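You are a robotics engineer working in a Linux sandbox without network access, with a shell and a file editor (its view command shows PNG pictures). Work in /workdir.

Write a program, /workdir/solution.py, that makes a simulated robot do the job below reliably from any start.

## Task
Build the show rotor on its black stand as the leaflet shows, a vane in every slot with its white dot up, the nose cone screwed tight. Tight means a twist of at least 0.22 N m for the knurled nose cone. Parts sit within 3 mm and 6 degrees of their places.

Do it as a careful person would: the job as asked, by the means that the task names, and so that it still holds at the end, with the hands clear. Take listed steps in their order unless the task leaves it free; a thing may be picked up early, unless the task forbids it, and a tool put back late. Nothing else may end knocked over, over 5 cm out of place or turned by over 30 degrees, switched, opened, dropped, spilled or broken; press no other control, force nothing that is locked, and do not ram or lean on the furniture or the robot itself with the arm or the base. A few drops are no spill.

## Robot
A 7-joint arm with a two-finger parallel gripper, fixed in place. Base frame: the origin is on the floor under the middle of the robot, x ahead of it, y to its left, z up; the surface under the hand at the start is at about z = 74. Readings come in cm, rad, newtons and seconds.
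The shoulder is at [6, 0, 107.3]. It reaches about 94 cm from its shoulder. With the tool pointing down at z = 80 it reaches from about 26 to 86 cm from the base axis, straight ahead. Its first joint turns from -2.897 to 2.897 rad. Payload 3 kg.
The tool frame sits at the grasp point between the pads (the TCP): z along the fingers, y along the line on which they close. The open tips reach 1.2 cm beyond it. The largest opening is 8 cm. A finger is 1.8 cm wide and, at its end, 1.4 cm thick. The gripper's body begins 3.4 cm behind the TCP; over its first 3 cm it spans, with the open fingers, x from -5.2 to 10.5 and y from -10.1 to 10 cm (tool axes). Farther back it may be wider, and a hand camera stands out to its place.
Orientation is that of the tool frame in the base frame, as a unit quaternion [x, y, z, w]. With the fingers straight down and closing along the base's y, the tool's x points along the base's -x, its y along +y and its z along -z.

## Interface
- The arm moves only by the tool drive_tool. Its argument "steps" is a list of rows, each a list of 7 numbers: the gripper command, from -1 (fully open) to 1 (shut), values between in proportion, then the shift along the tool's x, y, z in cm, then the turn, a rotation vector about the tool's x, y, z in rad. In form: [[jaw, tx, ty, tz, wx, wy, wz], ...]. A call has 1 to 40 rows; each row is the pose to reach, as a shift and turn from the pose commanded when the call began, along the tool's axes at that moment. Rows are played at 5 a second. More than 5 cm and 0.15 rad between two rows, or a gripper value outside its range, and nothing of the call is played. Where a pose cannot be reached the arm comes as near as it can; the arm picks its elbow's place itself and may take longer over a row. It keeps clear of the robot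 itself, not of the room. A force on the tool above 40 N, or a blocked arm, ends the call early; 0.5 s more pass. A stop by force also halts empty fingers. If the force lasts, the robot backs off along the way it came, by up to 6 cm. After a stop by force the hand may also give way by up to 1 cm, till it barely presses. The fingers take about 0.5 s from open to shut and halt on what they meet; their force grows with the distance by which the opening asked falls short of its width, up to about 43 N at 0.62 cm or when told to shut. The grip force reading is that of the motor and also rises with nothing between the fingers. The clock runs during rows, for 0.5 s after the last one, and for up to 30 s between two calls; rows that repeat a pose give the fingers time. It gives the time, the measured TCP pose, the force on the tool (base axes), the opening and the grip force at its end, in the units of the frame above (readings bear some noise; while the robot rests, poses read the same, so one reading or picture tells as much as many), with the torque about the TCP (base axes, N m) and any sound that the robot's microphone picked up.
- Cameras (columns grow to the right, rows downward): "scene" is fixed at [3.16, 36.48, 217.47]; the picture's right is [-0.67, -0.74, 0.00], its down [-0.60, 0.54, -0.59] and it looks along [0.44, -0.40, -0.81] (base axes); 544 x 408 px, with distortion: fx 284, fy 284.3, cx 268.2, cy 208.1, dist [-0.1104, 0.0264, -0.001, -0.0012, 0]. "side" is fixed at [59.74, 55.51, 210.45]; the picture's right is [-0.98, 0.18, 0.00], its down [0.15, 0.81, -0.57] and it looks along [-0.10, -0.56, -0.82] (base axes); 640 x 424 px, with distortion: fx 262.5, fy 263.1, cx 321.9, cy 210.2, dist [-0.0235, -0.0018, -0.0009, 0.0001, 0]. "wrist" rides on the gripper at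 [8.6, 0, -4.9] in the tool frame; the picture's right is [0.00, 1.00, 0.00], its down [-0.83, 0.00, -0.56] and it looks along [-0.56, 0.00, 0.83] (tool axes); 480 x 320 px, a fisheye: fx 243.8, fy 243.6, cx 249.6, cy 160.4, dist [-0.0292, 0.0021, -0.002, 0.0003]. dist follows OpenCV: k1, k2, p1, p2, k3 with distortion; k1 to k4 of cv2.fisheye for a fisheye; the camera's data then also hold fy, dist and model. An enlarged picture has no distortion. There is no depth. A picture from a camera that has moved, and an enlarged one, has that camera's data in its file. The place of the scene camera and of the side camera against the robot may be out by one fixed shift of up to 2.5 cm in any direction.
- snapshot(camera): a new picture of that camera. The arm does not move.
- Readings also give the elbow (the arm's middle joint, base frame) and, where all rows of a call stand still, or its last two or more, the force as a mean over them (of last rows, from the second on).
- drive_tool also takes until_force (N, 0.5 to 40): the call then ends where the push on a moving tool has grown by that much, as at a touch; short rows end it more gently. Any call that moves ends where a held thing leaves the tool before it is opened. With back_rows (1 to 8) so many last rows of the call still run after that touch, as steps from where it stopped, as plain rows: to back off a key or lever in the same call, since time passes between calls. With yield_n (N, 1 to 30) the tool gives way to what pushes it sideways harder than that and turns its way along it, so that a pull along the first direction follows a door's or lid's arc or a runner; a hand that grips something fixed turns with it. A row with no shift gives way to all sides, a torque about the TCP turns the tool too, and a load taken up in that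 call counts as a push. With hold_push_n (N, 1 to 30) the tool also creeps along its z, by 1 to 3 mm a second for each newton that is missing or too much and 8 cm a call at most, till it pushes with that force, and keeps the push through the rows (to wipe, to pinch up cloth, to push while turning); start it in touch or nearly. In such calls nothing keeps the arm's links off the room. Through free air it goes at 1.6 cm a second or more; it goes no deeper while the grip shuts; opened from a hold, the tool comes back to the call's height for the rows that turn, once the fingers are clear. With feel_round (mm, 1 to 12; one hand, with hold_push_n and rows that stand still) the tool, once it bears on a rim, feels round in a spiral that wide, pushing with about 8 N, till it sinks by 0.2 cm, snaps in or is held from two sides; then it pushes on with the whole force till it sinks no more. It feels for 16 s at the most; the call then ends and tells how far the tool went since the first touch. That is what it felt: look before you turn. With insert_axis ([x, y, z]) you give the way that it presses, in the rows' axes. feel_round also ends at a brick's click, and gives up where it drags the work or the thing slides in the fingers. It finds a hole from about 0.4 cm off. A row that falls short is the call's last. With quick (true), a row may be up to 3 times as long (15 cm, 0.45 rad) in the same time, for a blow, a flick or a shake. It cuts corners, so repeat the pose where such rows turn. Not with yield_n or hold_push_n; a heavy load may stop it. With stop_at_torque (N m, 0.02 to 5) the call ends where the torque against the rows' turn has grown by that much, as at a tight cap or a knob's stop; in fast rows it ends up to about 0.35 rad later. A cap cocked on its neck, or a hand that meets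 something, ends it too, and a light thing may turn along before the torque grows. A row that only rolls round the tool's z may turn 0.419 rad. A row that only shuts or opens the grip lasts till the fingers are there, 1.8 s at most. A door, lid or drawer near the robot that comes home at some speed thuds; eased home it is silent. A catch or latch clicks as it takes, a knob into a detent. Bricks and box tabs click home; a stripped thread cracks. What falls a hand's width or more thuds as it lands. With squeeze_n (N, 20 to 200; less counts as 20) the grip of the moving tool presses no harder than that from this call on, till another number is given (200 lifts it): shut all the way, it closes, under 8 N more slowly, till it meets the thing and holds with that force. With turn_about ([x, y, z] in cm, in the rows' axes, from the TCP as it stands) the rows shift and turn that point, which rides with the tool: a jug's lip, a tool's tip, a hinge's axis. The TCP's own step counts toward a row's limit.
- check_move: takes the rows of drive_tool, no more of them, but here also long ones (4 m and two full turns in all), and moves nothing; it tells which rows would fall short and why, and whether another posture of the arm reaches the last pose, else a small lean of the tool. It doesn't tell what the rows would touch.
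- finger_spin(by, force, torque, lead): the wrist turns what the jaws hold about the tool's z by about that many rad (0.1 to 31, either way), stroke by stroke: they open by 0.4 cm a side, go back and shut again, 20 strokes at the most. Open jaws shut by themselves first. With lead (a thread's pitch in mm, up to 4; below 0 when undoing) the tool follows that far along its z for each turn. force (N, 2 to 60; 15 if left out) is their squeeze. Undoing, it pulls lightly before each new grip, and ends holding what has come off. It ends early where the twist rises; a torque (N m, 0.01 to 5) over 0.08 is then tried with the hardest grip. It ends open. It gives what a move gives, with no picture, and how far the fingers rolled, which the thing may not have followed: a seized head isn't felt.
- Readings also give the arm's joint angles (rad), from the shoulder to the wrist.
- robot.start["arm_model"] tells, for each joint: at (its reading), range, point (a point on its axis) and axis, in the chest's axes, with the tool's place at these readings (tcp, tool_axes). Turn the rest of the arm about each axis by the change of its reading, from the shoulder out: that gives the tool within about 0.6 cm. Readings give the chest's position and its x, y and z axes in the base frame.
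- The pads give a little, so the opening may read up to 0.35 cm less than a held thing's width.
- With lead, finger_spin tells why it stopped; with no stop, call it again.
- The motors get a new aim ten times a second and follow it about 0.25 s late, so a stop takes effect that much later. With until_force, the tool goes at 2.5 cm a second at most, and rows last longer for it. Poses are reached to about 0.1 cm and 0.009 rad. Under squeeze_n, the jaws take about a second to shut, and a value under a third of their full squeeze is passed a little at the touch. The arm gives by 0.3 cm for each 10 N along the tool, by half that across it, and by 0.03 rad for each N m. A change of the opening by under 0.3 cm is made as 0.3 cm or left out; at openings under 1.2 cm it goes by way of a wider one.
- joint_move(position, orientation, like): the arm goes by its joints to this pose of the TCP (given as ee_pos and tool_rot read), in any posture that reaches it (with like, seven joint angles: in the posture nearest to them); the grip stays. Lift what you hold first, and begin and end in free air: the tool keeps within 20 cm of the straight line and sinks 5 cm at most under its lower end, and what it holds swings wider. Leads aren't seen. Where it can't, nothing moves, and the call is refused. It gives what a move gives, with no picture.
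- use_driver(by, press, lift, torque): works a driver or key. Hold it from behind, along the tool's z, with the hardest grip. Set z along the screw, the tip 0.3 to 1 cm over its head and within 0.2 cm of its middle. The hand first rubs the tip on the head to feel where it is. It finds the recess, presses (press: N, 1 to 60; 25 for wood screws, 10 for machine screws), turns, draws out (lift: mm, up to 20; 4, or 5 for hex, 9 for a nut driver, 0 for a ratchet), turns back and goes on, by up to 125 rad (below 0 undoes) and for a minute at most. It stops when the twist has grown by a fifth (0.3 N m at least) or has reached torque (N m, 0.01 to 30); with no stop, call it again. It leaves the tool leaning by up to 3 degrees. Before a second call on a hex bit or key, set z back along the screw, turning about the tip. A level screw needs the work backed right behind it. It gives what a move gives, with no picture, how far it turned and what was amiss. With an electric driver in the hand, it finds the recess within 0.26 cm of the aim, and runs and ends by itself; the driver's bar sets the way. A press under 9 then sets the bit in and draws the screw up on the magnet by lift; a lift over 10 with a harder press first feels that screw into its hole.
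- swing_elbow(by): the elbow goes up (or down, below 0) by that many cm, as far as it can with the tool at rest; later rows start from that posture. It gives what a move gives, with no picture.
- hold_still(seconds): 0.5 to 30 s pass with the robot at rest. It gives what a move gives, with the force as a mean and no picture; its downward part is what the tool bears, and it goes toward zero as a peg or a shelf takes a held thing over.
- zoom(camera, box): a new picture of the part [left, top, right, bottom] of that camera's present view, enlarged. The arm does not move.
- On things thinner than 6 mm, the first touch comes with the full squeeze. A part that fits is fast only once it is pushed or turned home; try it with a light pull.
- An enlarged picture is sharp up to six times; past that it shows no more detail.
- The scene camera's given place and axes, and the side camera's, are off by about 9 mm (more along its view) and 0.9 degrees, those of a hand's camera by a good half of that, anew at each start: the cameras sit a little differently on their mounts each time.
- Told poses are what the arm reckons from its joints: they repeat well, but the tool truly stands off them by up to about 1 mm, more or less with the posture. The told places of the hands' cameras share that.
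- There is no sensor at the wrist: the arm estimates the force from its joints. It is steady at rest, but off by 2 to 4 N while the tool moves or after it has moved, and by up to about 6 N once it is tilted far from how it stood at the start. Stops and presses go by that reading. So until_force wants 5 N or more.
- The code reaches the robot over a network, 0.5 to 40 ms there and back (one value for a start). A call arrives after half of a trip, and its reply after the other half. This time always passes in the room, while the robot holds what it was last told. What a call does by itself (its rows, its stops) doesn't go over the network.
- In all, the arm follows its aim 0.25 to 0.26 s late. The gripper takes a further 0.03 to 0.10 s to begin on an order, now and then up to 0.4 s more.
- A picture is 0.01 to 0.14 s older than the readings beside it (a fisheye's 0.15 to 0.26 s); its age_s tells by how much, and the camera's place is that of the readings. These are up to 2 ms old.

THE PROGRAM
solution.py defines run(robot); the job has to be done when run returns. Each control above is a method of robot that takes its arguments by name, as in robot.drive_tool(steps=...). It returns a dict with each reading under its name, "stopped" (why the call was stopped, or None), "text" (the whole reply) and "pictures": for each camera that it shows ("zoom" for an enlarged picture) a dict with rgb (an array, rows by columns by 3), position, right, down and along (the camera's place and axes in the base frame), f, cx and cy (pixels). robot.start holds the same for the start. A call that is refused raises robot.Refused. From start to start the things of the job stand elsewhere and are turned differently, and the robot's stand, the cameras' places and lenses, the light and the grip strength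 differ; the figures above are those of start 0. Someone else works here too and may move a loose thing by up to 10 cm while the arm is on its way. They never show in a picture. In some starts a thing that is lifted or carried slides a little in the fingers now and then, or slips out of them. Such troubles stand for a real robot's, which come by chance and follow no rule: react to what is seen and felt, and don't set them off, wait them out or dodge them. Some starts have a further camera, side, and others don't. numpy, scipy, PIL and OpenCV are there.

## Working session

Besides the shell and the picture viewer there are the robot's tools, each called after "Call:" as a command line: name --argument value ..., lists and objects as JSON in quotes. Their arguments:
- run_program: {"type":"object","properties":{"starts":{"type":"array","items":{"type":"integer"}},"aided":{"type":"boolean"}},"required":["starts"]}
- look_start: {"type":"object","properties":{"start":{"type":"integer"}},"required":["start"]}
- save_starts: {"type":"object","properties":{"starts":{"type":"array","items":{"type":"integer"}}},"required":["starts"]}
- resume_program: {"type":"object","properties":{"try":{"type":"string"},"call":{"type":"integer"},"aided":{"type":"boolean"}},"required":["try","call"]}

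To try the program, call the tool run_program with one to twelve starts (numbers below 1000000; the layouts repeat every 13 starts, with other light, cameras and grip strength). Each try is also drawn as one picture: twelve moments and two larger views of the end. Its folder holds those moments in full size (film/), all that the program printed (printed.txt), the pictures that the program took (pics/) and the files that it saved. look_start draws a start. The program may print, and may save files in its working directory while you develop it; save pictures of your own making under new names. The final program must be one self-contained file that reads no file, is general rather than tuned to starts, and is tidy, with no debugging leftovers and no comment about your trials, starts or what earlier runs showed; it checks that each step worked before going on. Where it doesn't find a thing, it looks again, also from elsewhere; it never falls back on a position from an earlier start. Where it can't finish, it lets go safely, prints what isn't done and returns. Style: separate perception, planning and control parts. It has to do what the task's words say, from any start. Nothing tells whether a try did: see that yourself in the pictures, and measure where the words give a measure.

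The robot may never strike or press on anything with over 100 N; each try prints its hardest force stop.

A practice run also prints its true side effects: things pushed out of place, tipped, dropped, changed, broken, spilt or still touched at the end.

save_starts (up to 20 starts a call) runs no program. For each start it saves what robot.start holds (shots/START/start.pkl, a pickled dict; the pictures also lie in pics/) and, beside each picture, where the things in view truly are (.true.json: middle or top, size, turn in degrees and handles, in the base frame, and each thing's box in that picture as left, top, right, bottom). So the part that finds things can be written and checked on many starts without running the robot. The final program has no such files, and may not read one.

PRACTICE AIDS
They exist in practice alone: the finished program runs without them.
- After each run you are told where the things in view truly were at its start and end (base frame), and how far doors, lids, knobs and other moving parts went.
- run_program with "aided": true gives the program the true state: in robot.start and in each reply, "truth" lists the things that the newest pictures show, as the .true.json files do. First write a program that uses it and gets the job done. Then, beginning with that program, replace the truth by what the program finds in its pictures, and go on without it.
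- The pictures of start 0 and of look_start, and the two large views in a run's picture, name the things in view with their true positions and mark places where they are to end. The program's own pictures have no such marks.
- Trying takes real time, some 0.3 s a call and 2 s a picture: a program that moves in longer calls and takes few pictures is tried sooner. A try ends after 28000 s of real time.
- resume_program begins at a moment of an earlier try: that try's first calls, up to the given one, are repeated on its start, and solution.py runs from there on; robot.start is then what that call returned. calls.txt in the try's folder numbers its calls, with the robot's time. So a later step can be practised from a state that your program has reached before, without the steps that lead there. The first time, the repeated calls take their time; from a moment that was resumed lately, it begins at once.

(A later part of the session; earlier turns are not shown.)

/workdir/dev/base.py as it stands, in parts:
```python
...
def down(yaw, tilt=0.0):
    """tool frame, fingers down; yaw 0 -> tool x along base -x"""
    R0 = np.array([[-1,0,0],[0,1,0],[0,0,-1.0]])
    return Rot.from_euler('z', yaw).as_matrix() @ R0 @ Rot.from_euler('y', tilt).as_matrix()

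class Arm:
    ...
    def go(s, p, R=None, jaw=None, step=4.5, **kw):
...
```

```bash
cd /workdir; ls -R runs/002_start0; cat runs/002_start0/calls.txt; cat > dev/mont.py <<'EOF'
import sys
from PIL import Image, ImageDraw
import os
def mont(files, out, cols=3, w=None):
    ims=[Image.open(f).convert('RGB') for f in files]
    if w: ims=[im.resize((w,int(im.height*w/im.width)),Image.LANCZOS) for im in ims]
    W=max(i.width for i in ims); H=max(i.height for i in ims)
    rows=(len(ims)+cols-1)//cols
    M=Image.new('RGB',(W*min(cols,len(ims)),H*rows))
    for k,(im,f) in enumerate(zip(ims,files)):
        d=ImageDraw.Draw(im); d.text((3,3),os.path.basename(f),fill=(255,0,0))
        M.paste(im,((k%cols)*W,(k//cols)*H))
    M.save(out)
if __name__=='__main__':
    cols=int(sys.argv[1]); w=int(sys.argv[2]) or None
    mont(sys.argv[3:], '/workdir/v.png', cols, w)
EOF
python3 dev/mont.py 3 0 $(ls runs/002_start0/pics/*zoom*.png)
```

```text
runs/002_start0:
calls.txt
film
film.png
pics
printed.txt
solution.py

runs/002_start0/film:
00_0s.png
01_0s.png
02_0s.png
03_0s.png
04_0s.png
05_0s.png
06_4s.png
07_4s.png
08_4s.png
09_4s.png
10_4s.png
11_4s.png

runs/002_start0/pics:
000_scene.json
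000_scene.png
000_side.json
000_side.png
000_wrist.json
000_wrist.png
001_zoom.json
001_zoom.png
002_zoom.json
002_zoom.png
003_zoom.json
003_zoom.png
006_wrist.json
006_wrist.png
007_zoom.json
007_zoom.png
008_zoom.json
008_zoom.png
009_zoom.json
009_zoom.png
010_zoom.json
010_zoom.png
011_zoom.json
011_zoom.png
1 0.1 s zoom
2 0.1 s zoom
3 0.1 s zoom
4 2.3 s drive_tool
5 3.5 s drive_tool
6 3.5 s snapshot
7 3.5 s zoom
8 3.5 s zoom
9 3.6 s zoom
10 3.6 s zoom
11 3.6 s zoom
```

View /workdir/v.png

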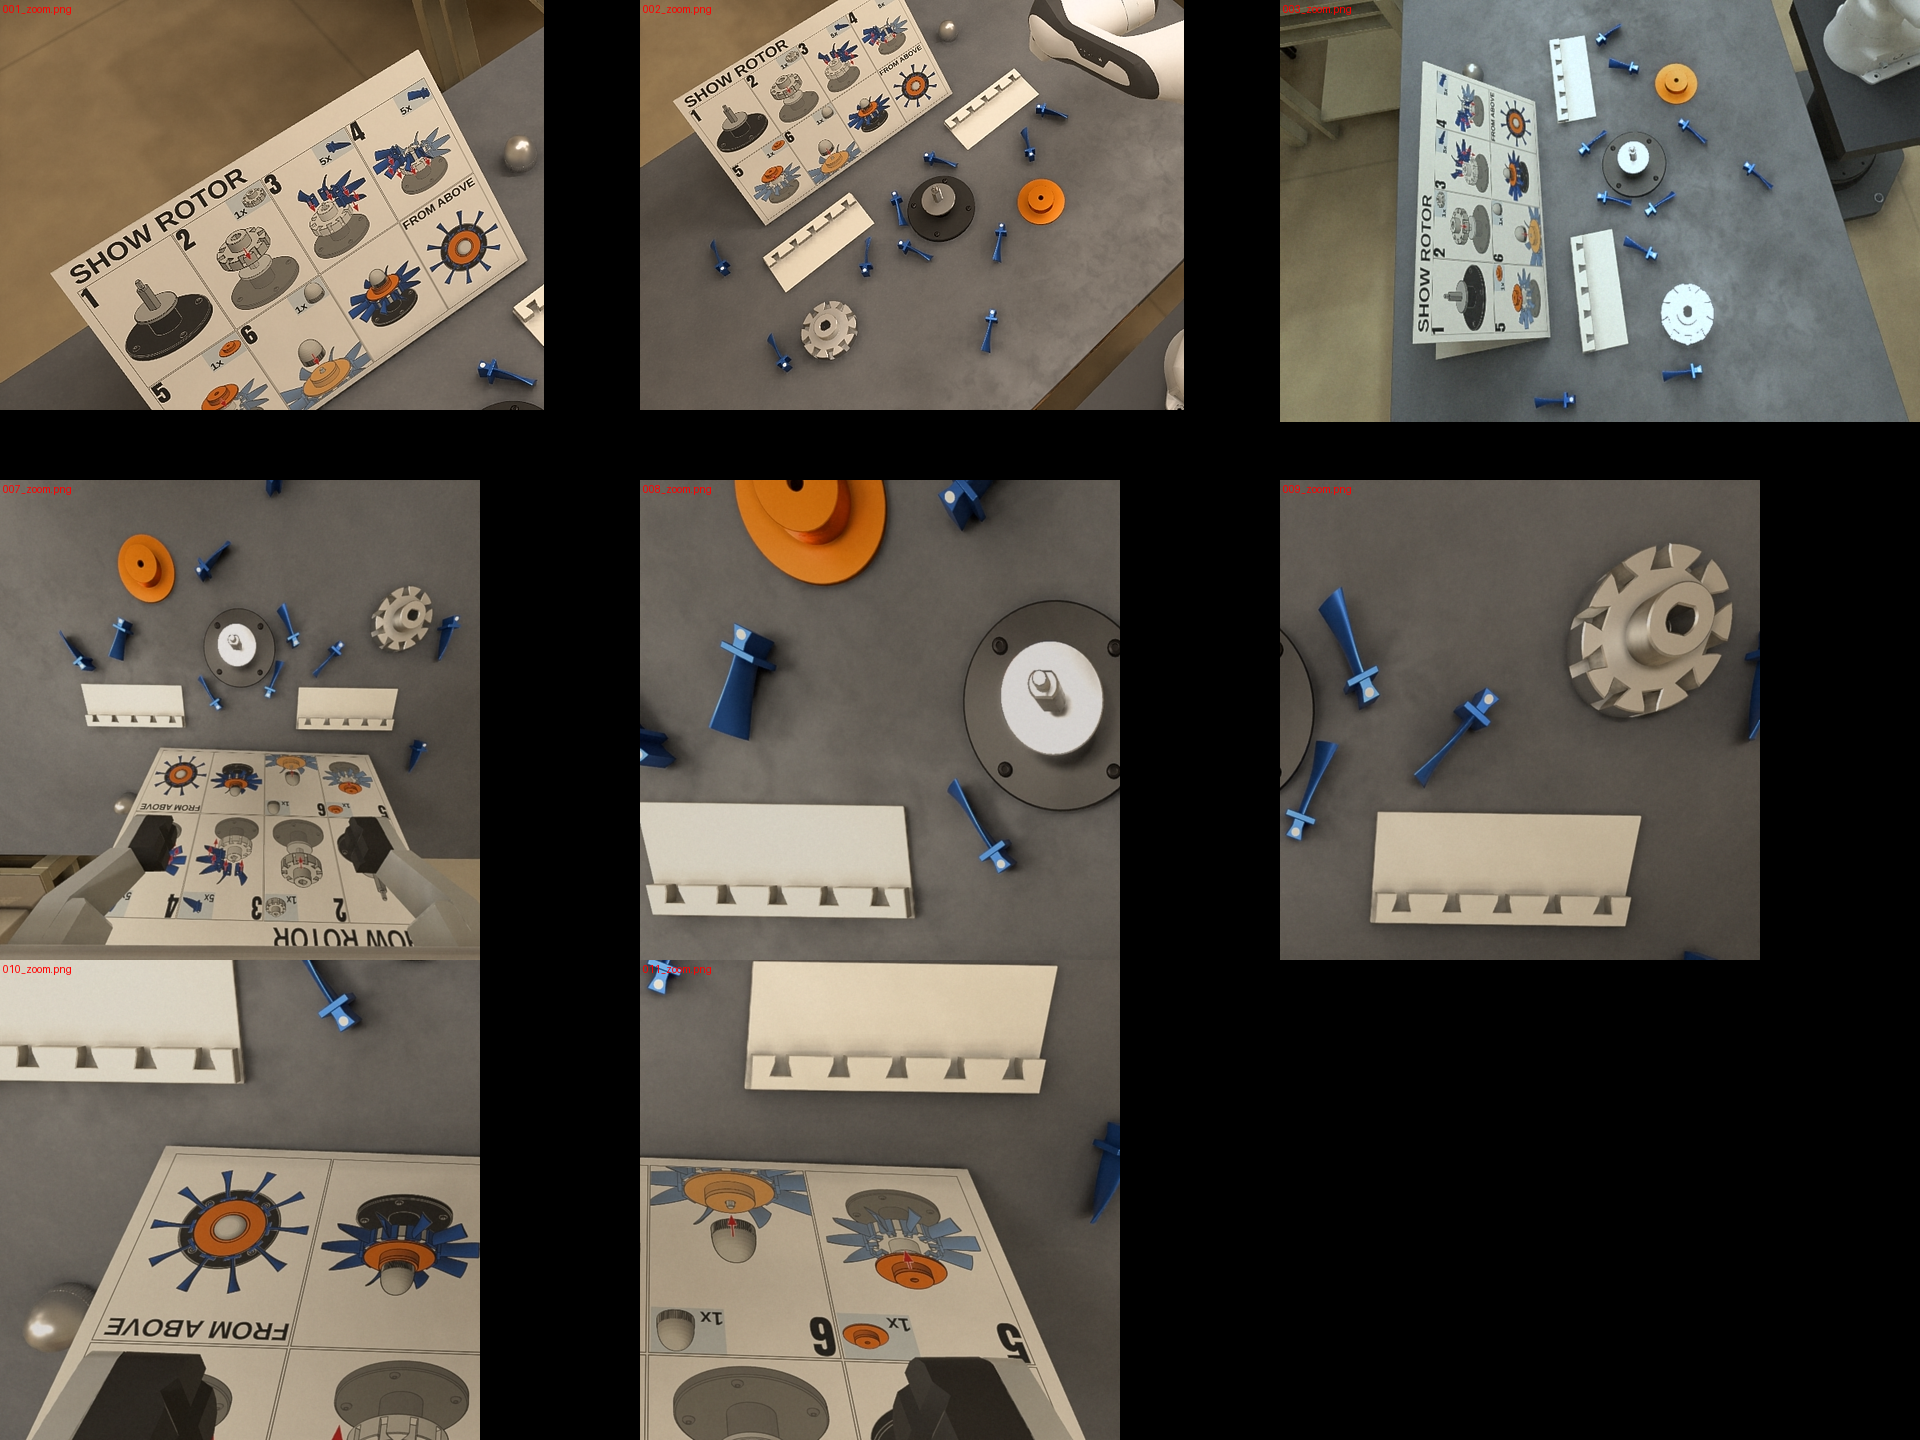

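```bash
cd /workdir; cat >> dev/base.py <<'EOF'

CAM_P = np.array([8.6,0,-4.9]); CAM_A = np.array([-0.5627,0,0.8267])
def fish_px(pic, P):
    v = np.array(P,float)-pic['position']
    q = np.array([v@pic['right'], v@pic['down'], v@pic['along']])
    r = np.hypot(q[0],q[1]); th = np.arctan2(r,q[2]); k = pic['dist']
    td = th*(1+k[0]*th**2+k[1]*th**4+k[2]*th**6+k[3]*th**8)
    return np.array([pic['cx']+pic['f']*td*q[0]/max(r,1e-9), pic['cy']+pic['fy']*td*q[1]/max(r,1e-9)])
def wrist_now(a):
    pic = dict(a.r.start['pictures']['wrist'])
    R0 = Rot.from_quat(a.r.start['tool_rot']).as_matrix(); p0 = np.array(a.r.start['ee_pos'])
    R = Rot.from_quat(a.last['tool_rot']).as_matrix(); p = np.array(a.last['ee_pos'])
    pic['position'] = p + R@R0.T@(pic['position']-p0)
    for k in ('right','down','along'): pic[k] = R@R0.T@pic[k]
    return pic
def zoom_at(a, P, half):
    pic = wrist_now(a); u = fish_px(pic,P); d = np.linalg.norm(np.array(P)-pic['position'])
    h = max(half/d*pic['f'], 10)
    box = [int(max(0,u[0]-h)), int(max(0,u[1]-h)), int(min(480,u[0]+h)), int(min(320,u[1]+h))]
    o = a.r.zoom(camera='wrist', box=box)
    print('zoom', box, o['text'], o['pictures']['zoom']['rgb'].shape)
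    return o
def look_from(a, P, dist, yaw, tilt, off=0.0):
    """put the wrist camera so that P lies on its axis (or off rad above it) at dist"""
    R = down(yaw, tilt)
    ax = Rot.from_euler('y', off).as_matrix()@CAM_A
    p = np.array(P,float) - R@(CAM_P + ax*dist)
    return a.go(p, R)
EOF
cat dev/base.py > solution.py; cat >> solution.py <<'EOF'

def run(robot):
    a = Arm(robot)
    o = robot.zoom(camera='scene', box=[155,200,215,250])
    o = a.go([62,18,112], down(0, -0.2))
    zoom_at(a, [88,15.5,92], 7); zoom_at(a, [88,5,92], 7); zoom_at(a, [88,26,92], 7); zoom_at(a, [88,36,92], 7)
    # stand
    S=[55.3,14.5,82]
    look_from(a, S, 22, 0, 0.0); print(a.last['ee_pos'])
    zoom_at(a, S, 7)
    look_from(a, S, 22, 0, 0.6); print(a.last['ee_pos'])
    zoom_at(a, S, 4)
    look_from(a, S, 24, 0, -0.5); print(a.last['ee_pos'])
    zoom_at(a, S, 7)
    D=[52.8,42.8,76.1]
    a.go([50,30,100], down(0.5,0))
    look_from(a, D, 22, 0.5, 0.6); print(a.last['ee_pos'])
    zoom_at(a, D, 5.2)
    look_from(a, D, 28, 0.5, -0.4); print(a.last['ee_pos'])
    zoom_at(a, D, 5.2)
    V=[55.4,51,75.2]
    zoom_at(a, V, 4)
    look_from(a, V, 20, 0.5, 0.6); print(a.last['ee_pos'])
    zoom_at(a, V, 4)
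    o = robot.snapshot(camera='wrist')
EOF
```

```text
(no output)
```

Call:
run_program --starts '[0]'

```text
start 0: the program ran to its end; ended at 20 s after 21 calls; force stops 0; side effects: none; picture: runs/003_start0/film.png
truly, at the start (base frame, cm): slotted rotor disc middle [52.8, 42.8, 76.1], turned 79.0 degrees; locking plate middle [46.1, 1.4, 75.0], turned 176.0 degrees; rotor vane middle [55.4, 51.0, 75.2], turned -1.0 degrees; rotor vane middle [76.4, 50.9, 75.2], turned -6.0 degrees; rotor vane middle [62.2, 22.0, 75.2], turned 161.0 degrees; rotor vane middle [59.0, 31.3, 75.2], turned -36.0 degrees; rotor vane middle [34.6, 23.0, 75.2], turned 130.0 degrees; rotor vane middle [54.0, 24.2, 75.2], turned -154.0 degrees; rotor vane middle [64.8, 10.5, 75.2], turned -146.0 degrees; rotor vane middle [58.3, -12.1, 75.2], turned -147.0 degrees; rotor vane middle [56.4, -4.0, 75.2], turned -26.0 degrees; rotor vane middle [45.0, 12.2, 75.2], turned 133.0 degrees; knurled nose cone middle [87.6, -8.5, 76.1], turned 46.0 degrees; vane holder middle [67.4, -4.0, 74.7], turned -90.0 degrees
truly, at the end (base frame, cm): slotted rotor disc middle [52.8, 42.8, 76.1], turned 79.0 degrees; locking plate middle [46.1, 1.4, 75.0], turned 176.0 degrees; rotor vane middle [55.4, 51.0, 75.2], turned -1.0 degrees; rotor vane middle [76.4, 50.9, 75.2], turned -6.0 degrees; rotor vane middle [62.2, 22.0, 75.2], turned 161.0 degrees; rotor vane middle [59.0, 31.3, 75.2], turned -36.0 degrees; rotor vane middle [34.6, 23.0, 75.2], turned 130.0 degrees; rotor vane middle [54.0, 24.2, 75.2], turned -154.0 degrees; rotor vane middle [64.8, 10.5, 75.2], turned -146.0 degrees; rotor vane middle [56.4, -4.0, 75.2], turned -26.0 degrees; rotor vane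 middle [45.0, 12.2, 75.2], turned 133.0 degrees; knurled nose cone middle [87.6, -8.5, 76.1], turned 46.0 degrees; vane holder middle [67.4, 36.0, 74.7], turned -90.0 degrees; show rotor leaflet middle [85.5, 20.6, 87.3], turned -91.0 degrees
zoom [195, 167, 276, 248] 5.50 times; it has an f, cx and cy of its own (480, 480, 3)
zoom [138, 168, 216, 245] 5.13 times; it has an f, cx and cy of its own (480, 480, 3)
zoom [256, 167, 336, 246] 5.40 times; it has an f, cx and cy of its own (480, 480, 3)
zoom [311, 167, 386, 241] 4.82 times; it has an f, cx and cy of its own (480, 480, 3)
[51.51, 14.46, 95.31]
zoom [172, 83, 327, 238] 2.86 times; it has an f, cx and cy of its own (480, 480, 3)
[59.74, 14.47, 95.13]
zoom [205, 115, 293, 204] 5.26 times; it has an f, cx and cy of its own (480, 480, 3)
[43.84, 14.5, 92.76]
zoom [177, 89, 319, 231] 3.16 times; it has an f, cx and cy of its own (480, 480, 3)
[56.71, 44.81, 89.23]
zoom [192, 103, 307, 218] 4.00 times; it has an f, cx and cy of its own (480, 480, 3)
[40.79, 36.25, 90.17]
zoom [204, 114, 294, 205] 5.14 times; it has an f, cx and cy of its own (480, 480, 3)
zoom [263, 150, 320, 207] 7.34 times; it has an f, cx and cy of its own (480, 480, 3)
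[56.39, 50.43, 86.87]
zoom [213, 136, 308, 231] 4.81 times; it has an f, cx and cy of its own (480, 480, 3)
```

```bash
cd /workdir; python3 dev/mont.py 4 0 $(ls runs/003_start0/pics/*zoom*.png)
```

```text
(no output)
```

View /workdir/v.png

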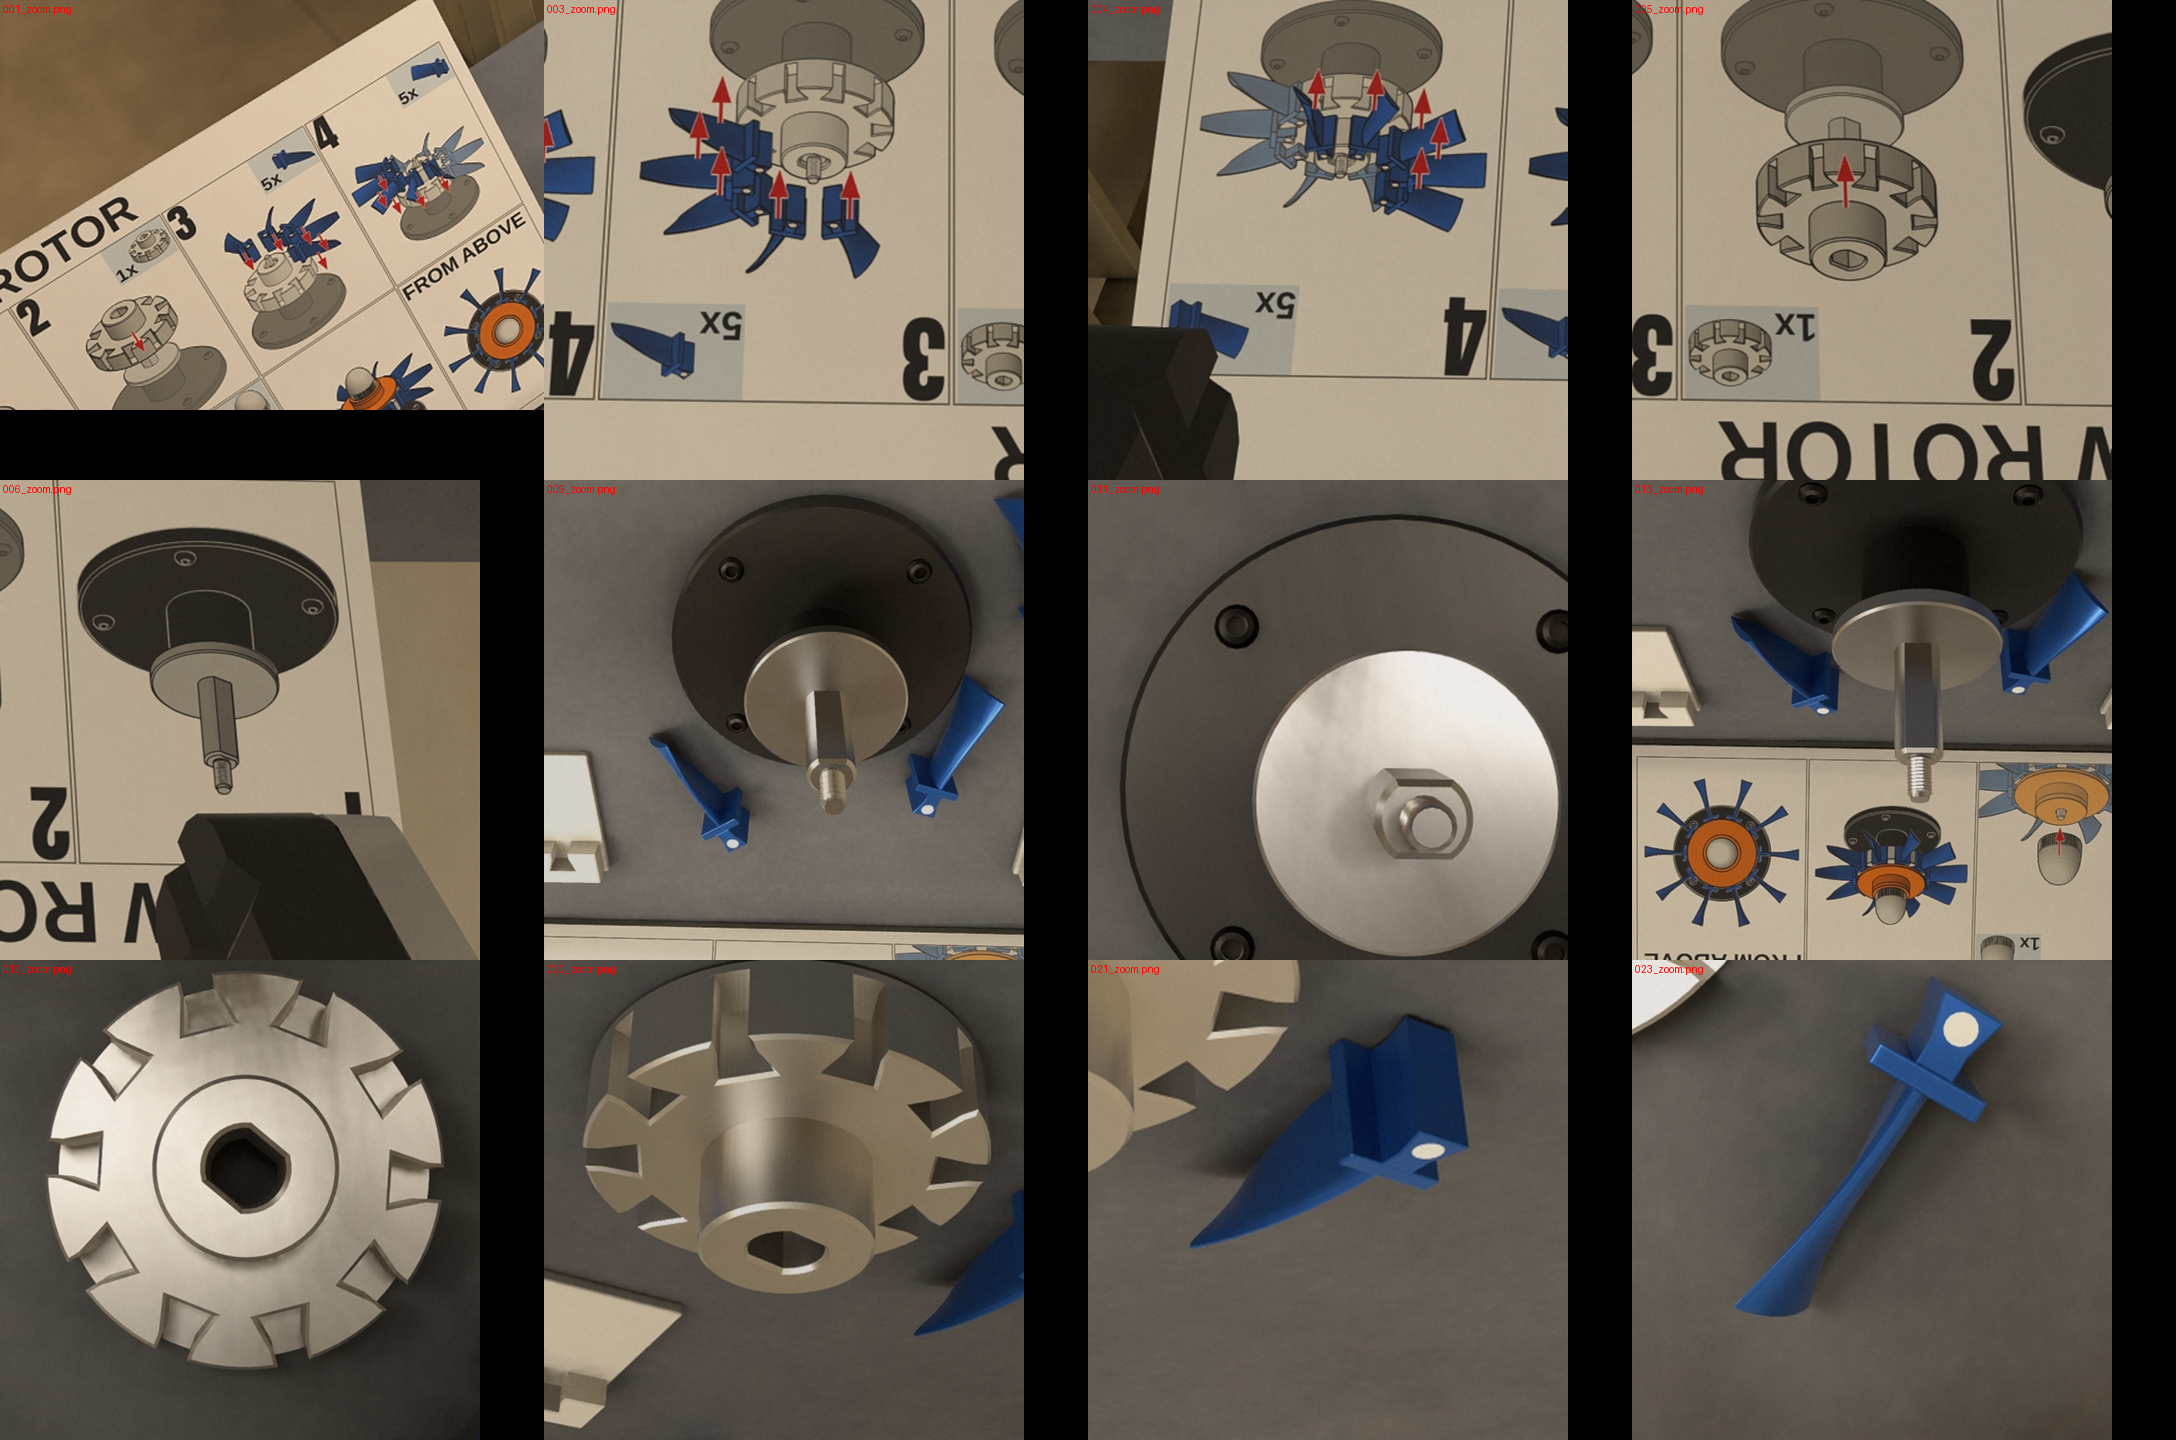

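```bash
cd /workdir; cat >> dev/base.py <<'EOF'

def rad_px(pic, P):
    v = np.array(P,float)-pic['position']
    x, y = v@pic['right']/(v@pic['along']), v@pic['down']/(v@pic['along'])
    k1,k2,p1,p2,k3 = pic['dist']; r2 = x*x+y*y; g = 1+k1*r2+k2*r2*r2+k3*r2**3
    return np.array([pic['cx']+pic['f']*(x*g+2*p1*x*y+p2*(r2+2*x*x)), pic['cy']+pic['fy']*(y*g+p1*(r2+2*y*y)+2*p2*x*y)])
def zoom_fixed(a, cam, P, half):
    pic = a.r.start['pictures'][cam]; u = rad_px(pic,P); d = np.linalg.norm(np.array(P)-pic['position'])
    h = half/d*pic['f']; H,W = pic['rgb'].shape[:2]
    box = [int(max(0,u[0]-h*1.4)), int(max(0,u[1]-h)), int(min(W,u[0]+h*1.4)), int(min(H,u[1]+h))]
    o = a.r.zoom(camera=cam, box=box)
    print('zoom', cam, box, o['text'], a.last['ee_pos'], a.last['tool_rot'], a.last['width'])
    return o
EOF
cat dev/base.py > solution.py; cat >> solution.py <<'EOF'

def run(robot):
    a = Arm(robot)
    C = robot.start['pictures']['side']['position']
    P = np.array([62,15,150.])
    v = (C-P)/np.linalg.norm(C-P)
    z = np.array([1,0,0.]); z -= v*(z@v); z/=np.linalg.norm(z)
    log=[]
    for name,x in (('x',v),('y',np.cross(v,z)),('-x',-v)):
        R = np.column_stack([x,np.cross(z,x),z])
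        o = robot.joint_move(position=[float(t) for t in P], orientation=[float(t) for t in Rot.from_matrix(R).as_quat()])
        print(o['text'])
        a.last=o; a.p=P.copy(); a.R=R
        for jaw in (-1,1):
            a.go(P,R,jaw); a.go(P,R,jaw)
            zoom_fixed(a,'side',P-z*6,13)
            if name=='x':
                robot.snapshot(camera='wrist')
                zoom_fixed(a,'side',P-z*1,6)
    for jaw in (-1,-0.75,-0.5,-0.25,0,0.25,0.5,0.6,0.7,0.8,0.9,1.0):
        o=a.go(P,R,jaw); print(jaw,o['width'],o['t'])
EOF
```

```text
(no output)
```

Call:
run_program --starts '[0]'

```text
start 0: the program ran to its end; ended at 31 s after 37 calls; force stops 0; side effects: none; picture: runs/004_start0/film.png
truly, at the start (base frame, cm): slotted rotor disc middle [52.8, 42.8, 76.1], turned 79.0 degrees; locking plate middle [46.1, 1.4, 75.0], turned 176.0 degrees; rotor vane middle [55.4, 51.0, 75.2], turned -1.0 degrees; rotor vane middle [76.4, 50.9, 75.2], turned -6.0 degrees; rotor vane middle [62.2, 22.0, 75.2], turned 161.0 degrees; rotor vane middle [59.0, 31.3, 75.2], turned -36.0 degrees; rotor vane middle [34.6, 23.0, 75.2], turned 130.0 degrees; rotor vane middle [54.0, 24.2, 75.2], turned -154.0 degrees; rotor vane middle [64.8, 10.5, 75.2], turned -146.0 degrees; rotor vane middle [58.3, -12.1, 75.2], turned -147.0 degrees; rotor vane middle [56.4, -4.0, 75.2], turned -26.0 degrees; rotor vane middle [45.0, 12.2, 75.2], turned 133.0 degrees; knurled nose cone middle [87.6, -8.5, 76.1], turned 46.0 degrees; vane holder middle [67.4, -4.0, 74.7], turned -90.0 degrees
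truly, at the end (base frame, cm): slotted rotor disc middle [52.8, 42.8, 76.1], turned 79.0 degrees; locking plate middle [46.1, 1.4, 75.0], turned 176.0 degrees; rotor vane middle [55.4, 51.0, 75.2], turned -1.0 degrees; rotor vane middle [76.4, 50.9, 75.2], turned -6.0 degrees; rotor vane middle [62.2, 22.0, 75.2], turned 161.0 degrees; rotor vane middle [59.0, 31.3, 75.2], turned -36.0 degrees; rotor vane middle [34.6, 23.0, 75.2], turned 130.0 degrees; rotor vane middle [54.0, 24.2, 75.2], turned -154.0 degrees; rotor vane middle [64.8, 10.5, 75.2], turned -146.0 degrees; rotor vane middle [58.3, -12.1, 75.2], turned -147.0 degrees; rotor vane middle [56.4, -4.0, 75.2], turned -26.0 degrees; rotor vane middle [45.0, 12.2, 75.2], turned 133.0 degrees; knurled nose cone middle [87.6, -8.5, 76.1], turned 46.0 degrees
t: 3.4
ee_pos: [61.96, 15.04, 149.98]
tool_rot: [0.667, 0.209, 0.686, 0.202]
force: [1.9, -3.8, 0.3]
torque: [0.35, 0.1, 0.59]
width: 8.01
gripper_force: 0.0
joint angles: [0.208, -0.325, -0.033, 1.868, -1.55, 0.161, -2.197]
elbow: [3.81, -0.7, 139.91]
chest position: [0.01, 0.01, 107.31]
chest axes: [[1.0, 0.0, 0.0], [0.0, 1.0, -0.0001], [0.0, 0.0001, 1.0]]
zoom side [243, 167, 374, 260] 4.54 times; it has an f, cx and cy of its own [61.99, 15.01, 149.95] [0.667, 0.208, 0.686, 0.203] 8.01
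zoom side [260, 195, 321, 238] 9.84 times; it has an f, cx and cy of its own [61.99, 15.01, 149.95] [0.667, 0.208, 0.686, 0.203] 8.01
zoom side [243, 167, 374, 260] 4.54 times; it has an f, cx and cy of its own [61.97, 15.01, 149.98] [0.667, 0.209, 0.686, 0.202] 0.0
zoom side [260, 195, 321, 238] 9.84 times; it has an f, cx and cy of its own [61.97, 15.01, 149.98] [0.667, 0.209, 0.686, 0.202] 0.0
t: 9.7
ee_pos: [62.03, 14.98, 150.0]
tool_rot: [0.323, 0.619, 0.344, 0.628]
force: [0.2, -3.7, 1.4]
torque: [0.3, 0.19, 0.58]
width: 0.0
gripper_force: 33.0
joint angles: [-1.138, -0.503, 0.899, 1.539, -2.187, -0.358, -2.669]
elbow: [7.4, 12.5, 137.51]
chest position: [0.01, -0.0, 107.31]
chest axes: [[1.0, 0.0, 0.0], [0.0, 1.0, 0.0], [0.0, 0.0, 1.0]]
zoom side [243, 167, 374, 260] 4.54 times; it has an f, cx and cy of its own [62.02, 14.96, 150.01] [0.323, 0.619, 0.343, 0.628] 7.99
zoom side [243, 167, 374, 260] 4.54 times; it has an f, cx and cy of its own [62.02, 14.96, 150.01] [0.323, 0.619, 0.343, 0.628] 0.0
t: 15.4
ee_pos: [62.01, 15.07, 149.98]
tool_rot: [-0.208, 0.667, -0.203, 0.686]
force: [2.3, -2.6, 0.0]
torque: [0.34, 0.03, 0.49]
width: 0.0
gripper_force: 33.3
joint angles: [-1.056, -0.414, 1.014, 1.429, -2.878, -0.325, -3.63]
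elbow: [7.8, 11.0, 138.0]
chest position: [0.01, -0.0, 107.31]
chest axes: [[1.0, 0.0, 0.0], [0.0, 1.0, 0.0], [0.0, 0.0, 1.0]]
zoom side [243, 167, 374, 260] 4.54 times; it has an f, cx and cy of its own [62.0, 15.09, 149.99] [-0.208, 0.667, -0.203, 0.686] 7.99
zoom side [243, 167, 374, 260] 4.54 times; it has an f, cx and cy of its own [62.0, 15.09, 149.99] [-0.208, 0.667, -0.203, 0.686] 0.0
-1 7.99 20.2
-0.75 6.97 21.2
-0.5 5.98 21.9
-0.25 4.97 22.6
0 3.98 23.5
0.25 2.97 24.4
0.5 1.98 25.4
0.6 1.58 26.6
0.7 1.19 27.8
0.8 0.77 29.0
0.9 0.51 30.3
1.0 0.0 31.0
```

```bash
cd /workdir; python3 dev/mont.py 3 0 $(ls runs/004_start0/pics/*.png | grep -v 000_ | head -9)
```

```text
(no output)
```

View /workdir/v.png

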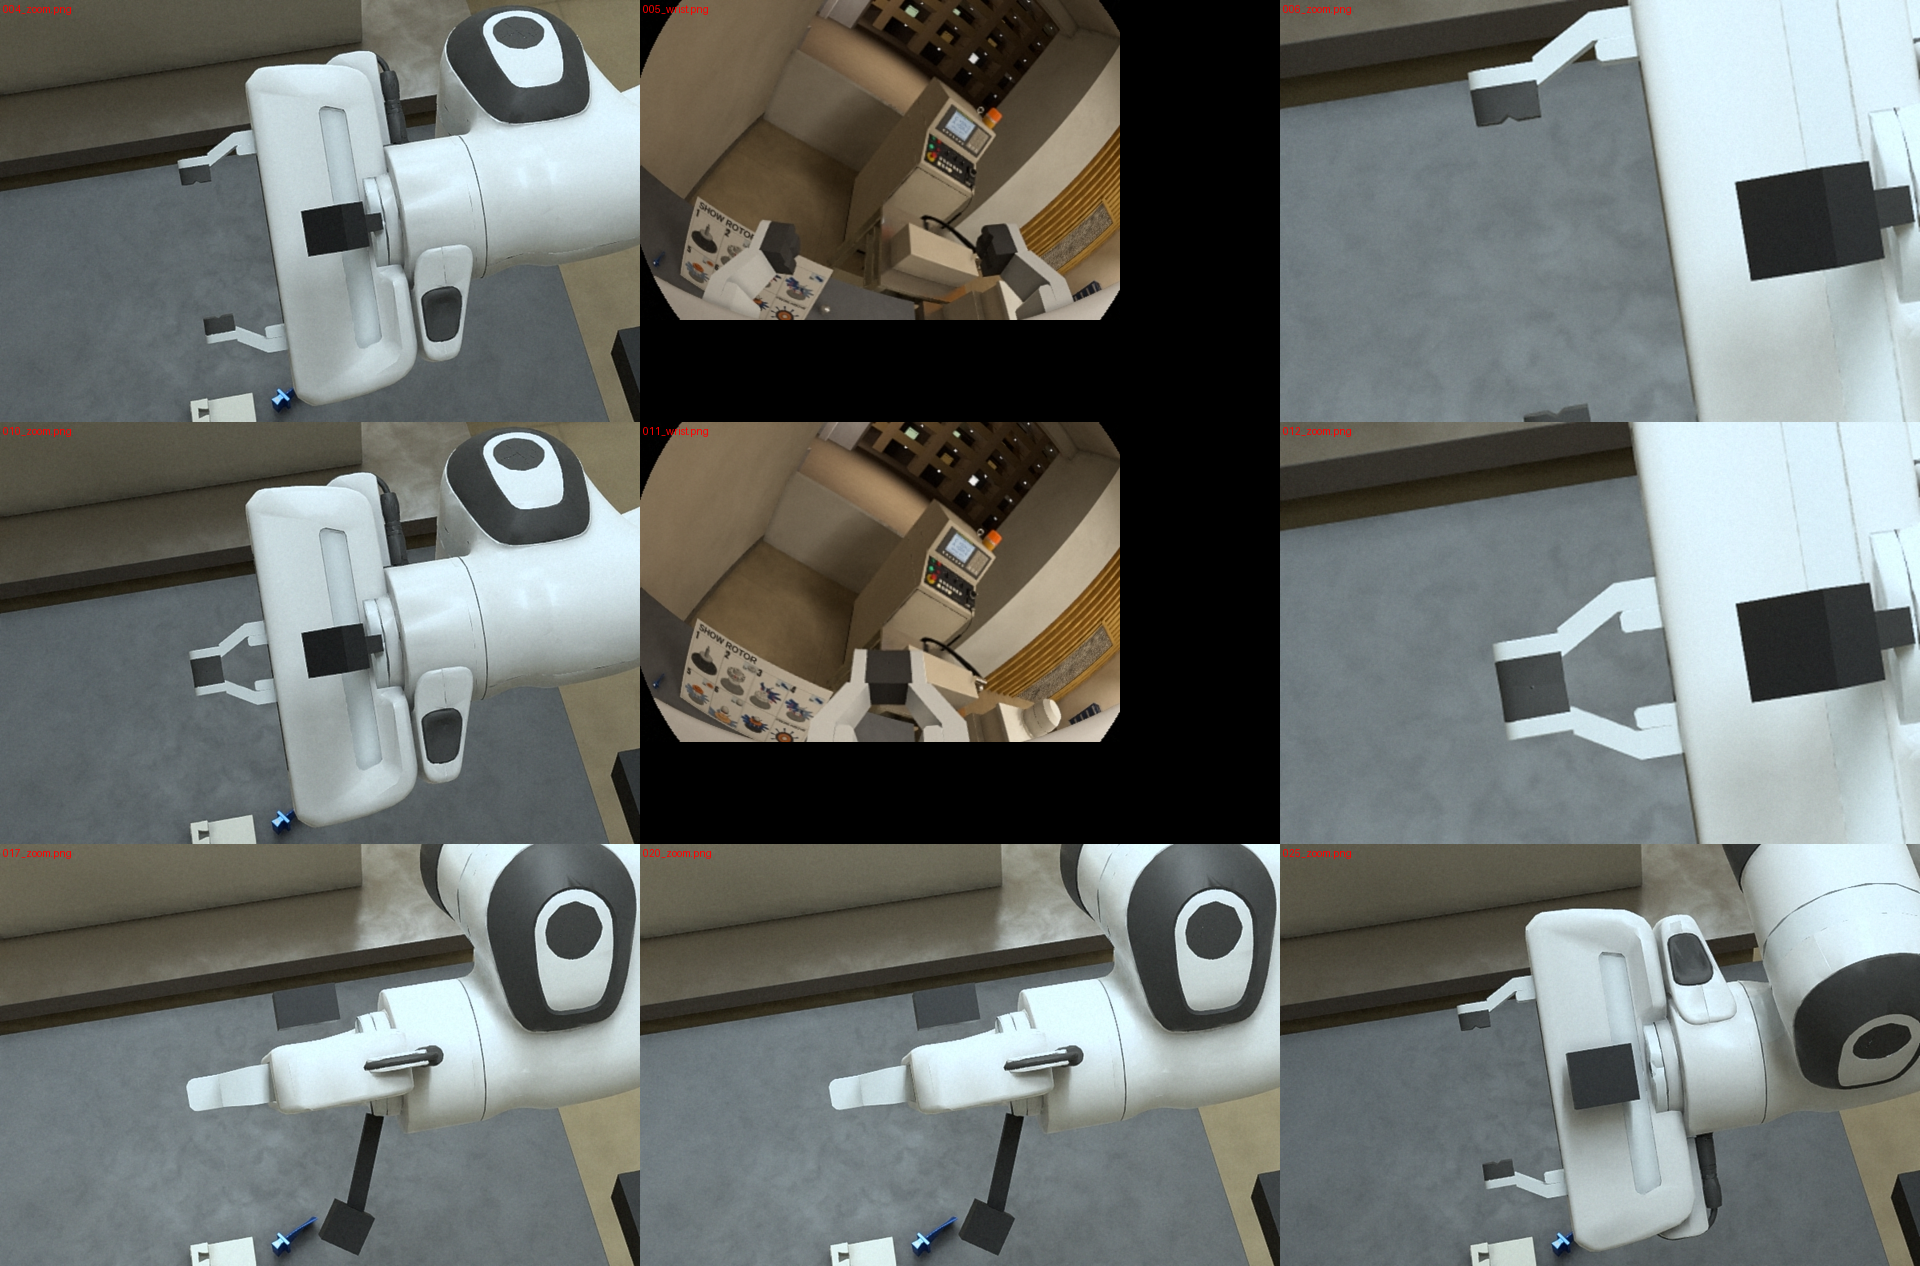

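```bash
cd /workdir; cat > dev/t1.py <<'EOF'
import json, numpy as np, cv2
from scipy.spatial.transform import Rotation as Rot
def load(run,n):
    j=json.load(open(f'runs/{run}/pics/{n}.json')); im=cv2.imread(f'runs/{run}/pics/{n}.png'); return j,im
def grid(j,im,p,q,axes,rng,s=40):
    R=Rot.from_quat(q).as_matrix()
    a=np.arange(rng[0],rng[1],1/s); b=np.arange(rng[2],rng[3],1/s)
    A,B=np.meshgrid(a,b)
    P=np.array(p)+A[...,None]*R[:,axes[0]]+B[...,None]*R[:,axes[1]]-j['position']
    z=P@j['along']; u=j['cx']+j['f']*(P@j['right'])/z; v=j['cy']+j['f']*(P@j['down'])/z
    o=cv2.remap(im,u.astype('f4'),v.astype('f4'),cv2.INTER_CUBIC)
    for k in range(int(rng[0]),int(rng[1])):
        x=int((k-rng[0])*s); cv2.line(o,(x,0),(x,o.shape[0]),(0,0,255) if k%5==0 else (0,200,255),1) if k%1==0 else 0; cv2.putText(o,str(k),(x+2,12),0,0.4,(0,0,255))
    for k in range(int(rng[2]),int(rng[3])):
        y=int((k-rng[2])*s); cv2.line(o,(0,y),(o.shape[1],y),(0,0,255) if k%5==0 else (0,200,255),1); cv2.putText(o,str(k),(2,y+12),0,0.4,(0,0,255))
    return o
j,im=load('004_start0','017_zoom')
o1=grid(j,im,[62.02,14.96,150.01],[0.323,0.619,0.343,0.628],(2,0),(-20,4,-9,13))
j,im=load('004_start0','004_zoom')
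o2=grid(j,im,[61.99,15.01,149.95],[0.667,0.208,0.686,0.203],(2,1),(-20,4,-11,11))
cv2.imwrite('v.png',np.hstack([o1,o2]))
EOF
python3 dev/t1.py; python3 -c "
import pickle,numpy as np
for s in range(13):
    st=pickle.load(open(f'shots/{s}/start.pkl','rb')); m=st['arm_model']
    print(s,m['point'][0],m['point'][1],st['chest position'], [(c,np.round(p['position'],0).tolist(),p['rgb'].shape[:2],p['f'],p['model']) for c,p in st['pictures'].items()])
    from scipy.spatial.transform import Rotation as Rot
    R=Rot.from_quat(st['tool_rot']).as_matrix(); w=st['pictures']['wrist']
    print('    ',np.round(R.T@(w['position']-st['ee_pos']),2),np.round(R.T@w['along'],3),np.round(R.T@w['right'],3),w['cx'],w['cy'],w['dist'])
"
```

```text
0 [6.0, 0.0, 0.0] [6.0, 0.0, 0.0] [0.01, -0.0, 107.31] [('scene', [3.0, 36.0, 217.0], (408, 544), 284.0, 'radial'), ('wrist', [44.0, -14.0, 112.0], (320, 480), 243.8, 'fisheye'), ('side', [60.0, 56.0, 210.0], (424, 640), 262.5, 'radial')]
     [ 8.68  0.05 -4.87] [-0.563 -0.     0.827] [-0.  1.  0.] 249.6 160.4 [-0.0292  0.0021 -0.002   0.0003]
1 [6.0, 0.0, 0.0] [6.0, 0.0, 0.0] [0.0, 0.0, 107.29] [('scene', [74.0, 105.0, 222.0], (408, 544), 271.6, 'radial'), ('wrist', [36.0, 23.0, 110.0], (320, 480), 243.8, 'fisheye'), ('side', [-1.0, 19.0, 222.0], (424, 640), 294.4, 'radial')]
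     [ 8.67 -0.12 -4.87] [-0.562 -0.     0.827] [-0.  1.  0.] 249.6 160.4 [-0.0292  0.0021 -0.002   0.0003]
2 [6.0, 0.0, 0.0] [6.0, 0.0, 0.0] [-0.01, 0.0, 107.31] [('scene', [33.0, 70.0, 183.0], (408, 544), 264.6, 'radial'), ('wrist', [32.0, -2.0, 115.0], (320, 480), 243.8, 'fisheye'), ('side', [-47.0, 66.0, 202.0], (424, 640), 476.2, 'radial')]
     [ 8.51  0.05 -4.87] [-0.564 -0.     0.826] [0. 1. 0.] 249.6 160.4 [-0.0292  0.0021 -0.002   0.0003]
3 [6.0, 0.0, 0.0] [6.0, 0.0, 0.0] [0.0, -0.01, 107.31] [('scene', [-18.0, 23.0, 216.0], (408, 544), 361.4, 'radial'), ('wrist', [11.0, 39.0, 116.0], (320, 480), 243.8, 'fisheye'), ('side', [36.0, 47.0, 216.0], (424, 640), 254.7, 'radial')]
     [ 8.53  0.08 -4.87] [-0.562  0.001  0.827] [0.002 1.    0.   ] 249.6 160.4 [-0.0292  0.0021 -0.002   0.0003]
4 [6.0, 0.0, 0.0] [6.0, 0.0, 0.0] [0.0, 0.0, 107.31] [('scene', [-11.0, 53.0, 192.0], (408, 544), 292.8, 'radial'), ('wrist', [45.0, -3.0, 111.0], (320, 480), 243.8, 'fisheye'), ('side', [51.0, 74.0, 192.0], (424, 640), 265.1, 'radial')]
     [ 8.71 -0.06 -4.88] [-0.563 -0.     0.826] [-0.001  1.    -0.   ] 249.6 160.4 [-0.0292  0.0021 -0.002   0.0003]
5 [6.0, 0.0, 0.0] [6.0, 0.0, 0.0] [0.01, 0.02, 107.31] [('scene', [7.0, 42.0, 227.0], (408, 544), 253.8, 'radial'), ('wrist', [34.0, -1.0, 108.0], (320, 480), 243.8, 'fisheye'), ('side', [121.0, 42.0, 227.0], (424, 640), 334.1, 'radial')]
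     [ 8.57 -0.06 -4.86] [-0.562  0.001  0.827] [ 0.     1.    -0.001] 249.6 160.4 [-0.0292  0.0021 -0.002   0.0003]
6 [6.0, 0.0, 0.0] [6.0, 0.0, 0.0] [-0.01, 0.01, 107.31] [('scene', [-43.0, 61.0, 206.0], (408, 544), 422.5, 'radial'), ('wrist', [36.0, -11.0, 111.0], (320, 480), 243.8, 'fisheye'), ('side', [98.0, 51.0, 210.0], (424, 640), 299.7, 'radial')]
     [ 8.58 -0.08 -4.91] [-0.561 -0.001  0.828] [-0.001  1.     0.   ] 249.6 160.4 [-0.0292  0.0021 -0.002   0.0003]
7 [6.0, 0.0, 0.0] [6.0, 0.0, 0.0] [0.02, 0.01, 107.31] [('scene', [-31.0, 35.0, 209.0], (408, 544), 443.2, 'radial'), ('wrist', [24.0, -36.0, 114.0], (320, 480), 243.8, 'fisheye'), ('side', [114.0, 31.0, 189.0], (424, 640), 314.7, 'radial')]
     [ 8.59 -0.08 -4.89] [-0.563  0.     0.826] [-0.  1. -0.] 249.6 160.4 [-0.0292  0.0021 -0.002   0.0003]
8 [6.0, 0.0, 0.0] [6.0, 0.0, 0.0] [-0.01, -0.0, 107.31] [('scene', [15.0, 30.0, 209.0], (408, 544), 278.7, 'radial'), ('wrist', [32.0, -27.0, 110.0], (320, 480), 243.8, 'fisheye'), ('side', [134.0, 36.0, 209.0], (424, 640), 343.3, 'radial')]
     [ 8.54 -0.09 -4.87] [-0.564  0.002  0.826] [ 0.001  1.    -0.001] 249.6 160.4 [-0.0292  0.0021 -0.002   0.0003]
9 [6.0, 0.0, 0.0] [6.0, 0.0, 0.0] [-0.01, -0.01, 107.29] [('scene', [70.0, 47.0, 195.0], (408, 544), 254.8, 'radial'), ('wrist', [31.0, 28.0, 110.0], (320, 480), 243.8, 'fisheye'), ('side', [8.0, 31.0, 199.0], (424, 640), 315.5, 'radial')]
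     [ 8.56 -0.12 -4.86] [-0.563  0.     0.826] [ 0.  1. -0.] 249.6 160.4 [-0.0292  0.0021 -0.002   0.0003]
10 [6.0, 0.0, 0.0] [6.0, 0.0, 0.0] [-0.02, -0.01, 107.3] [('scene', [-2.0, 2.0, 225.0], (408, 544), 287.1, 'radial'), ('wrist', [-6.0, 41.0, 111.0], (320, 480), 243.8, 'fisheye'), ('side', [61.0, 93.0, 225.0], (424, 640), 302.8, 'radial')]
     [ 8.59  0.08 -4.85] [-0.563 -0.001  0.826] [-0.001  1.     0.   ] 249.6 160.4 [-0.0292  0.0021 -0.002   0.0003]
11 [6.0, 0.0, 0.0] [6.0, 0.0, 0.0] [0.02, 0.0, 107.31] [('scene', [105.0, 42.0, 220.0], (408, 544), 283.9, 'radial'), ('wrist', [33.0, 17.0, 117.0], (320, 480), 243.8, 'fisheye'), ('side', [-5.0, 23.0, 220.0], (424, 640), 310.4, 'radial')]
     [ 8.57  0.1  -4.88] [-0.562  0.     0.827] [0.001 1.    0.   ] 249.6 160.4 [-0.0292  0.0021 -0.002   0.0003]
12 [6.0, 0.0, 0.0] [6.0, 0.0, 0.0] [-0.03, -0.02, 107.29] [('scene', [-5.0, 37.0, 214.0], (408, 544), 275.6, 'radial'), ('wrist', [36.0, -5.0, 115.0], (320, 480), 243.8, 'fisheye'), ('side', [109.0, 54.0, 214.0], (424, 640), 334.7, 'radial')]
     [ 8.63  0.11 -4.88] [-0.562  0.     0.827] [-0.001  1.    -0.001] 249.6 160.4 [-0.0292  0.0021 -0.002   0.0003]
```

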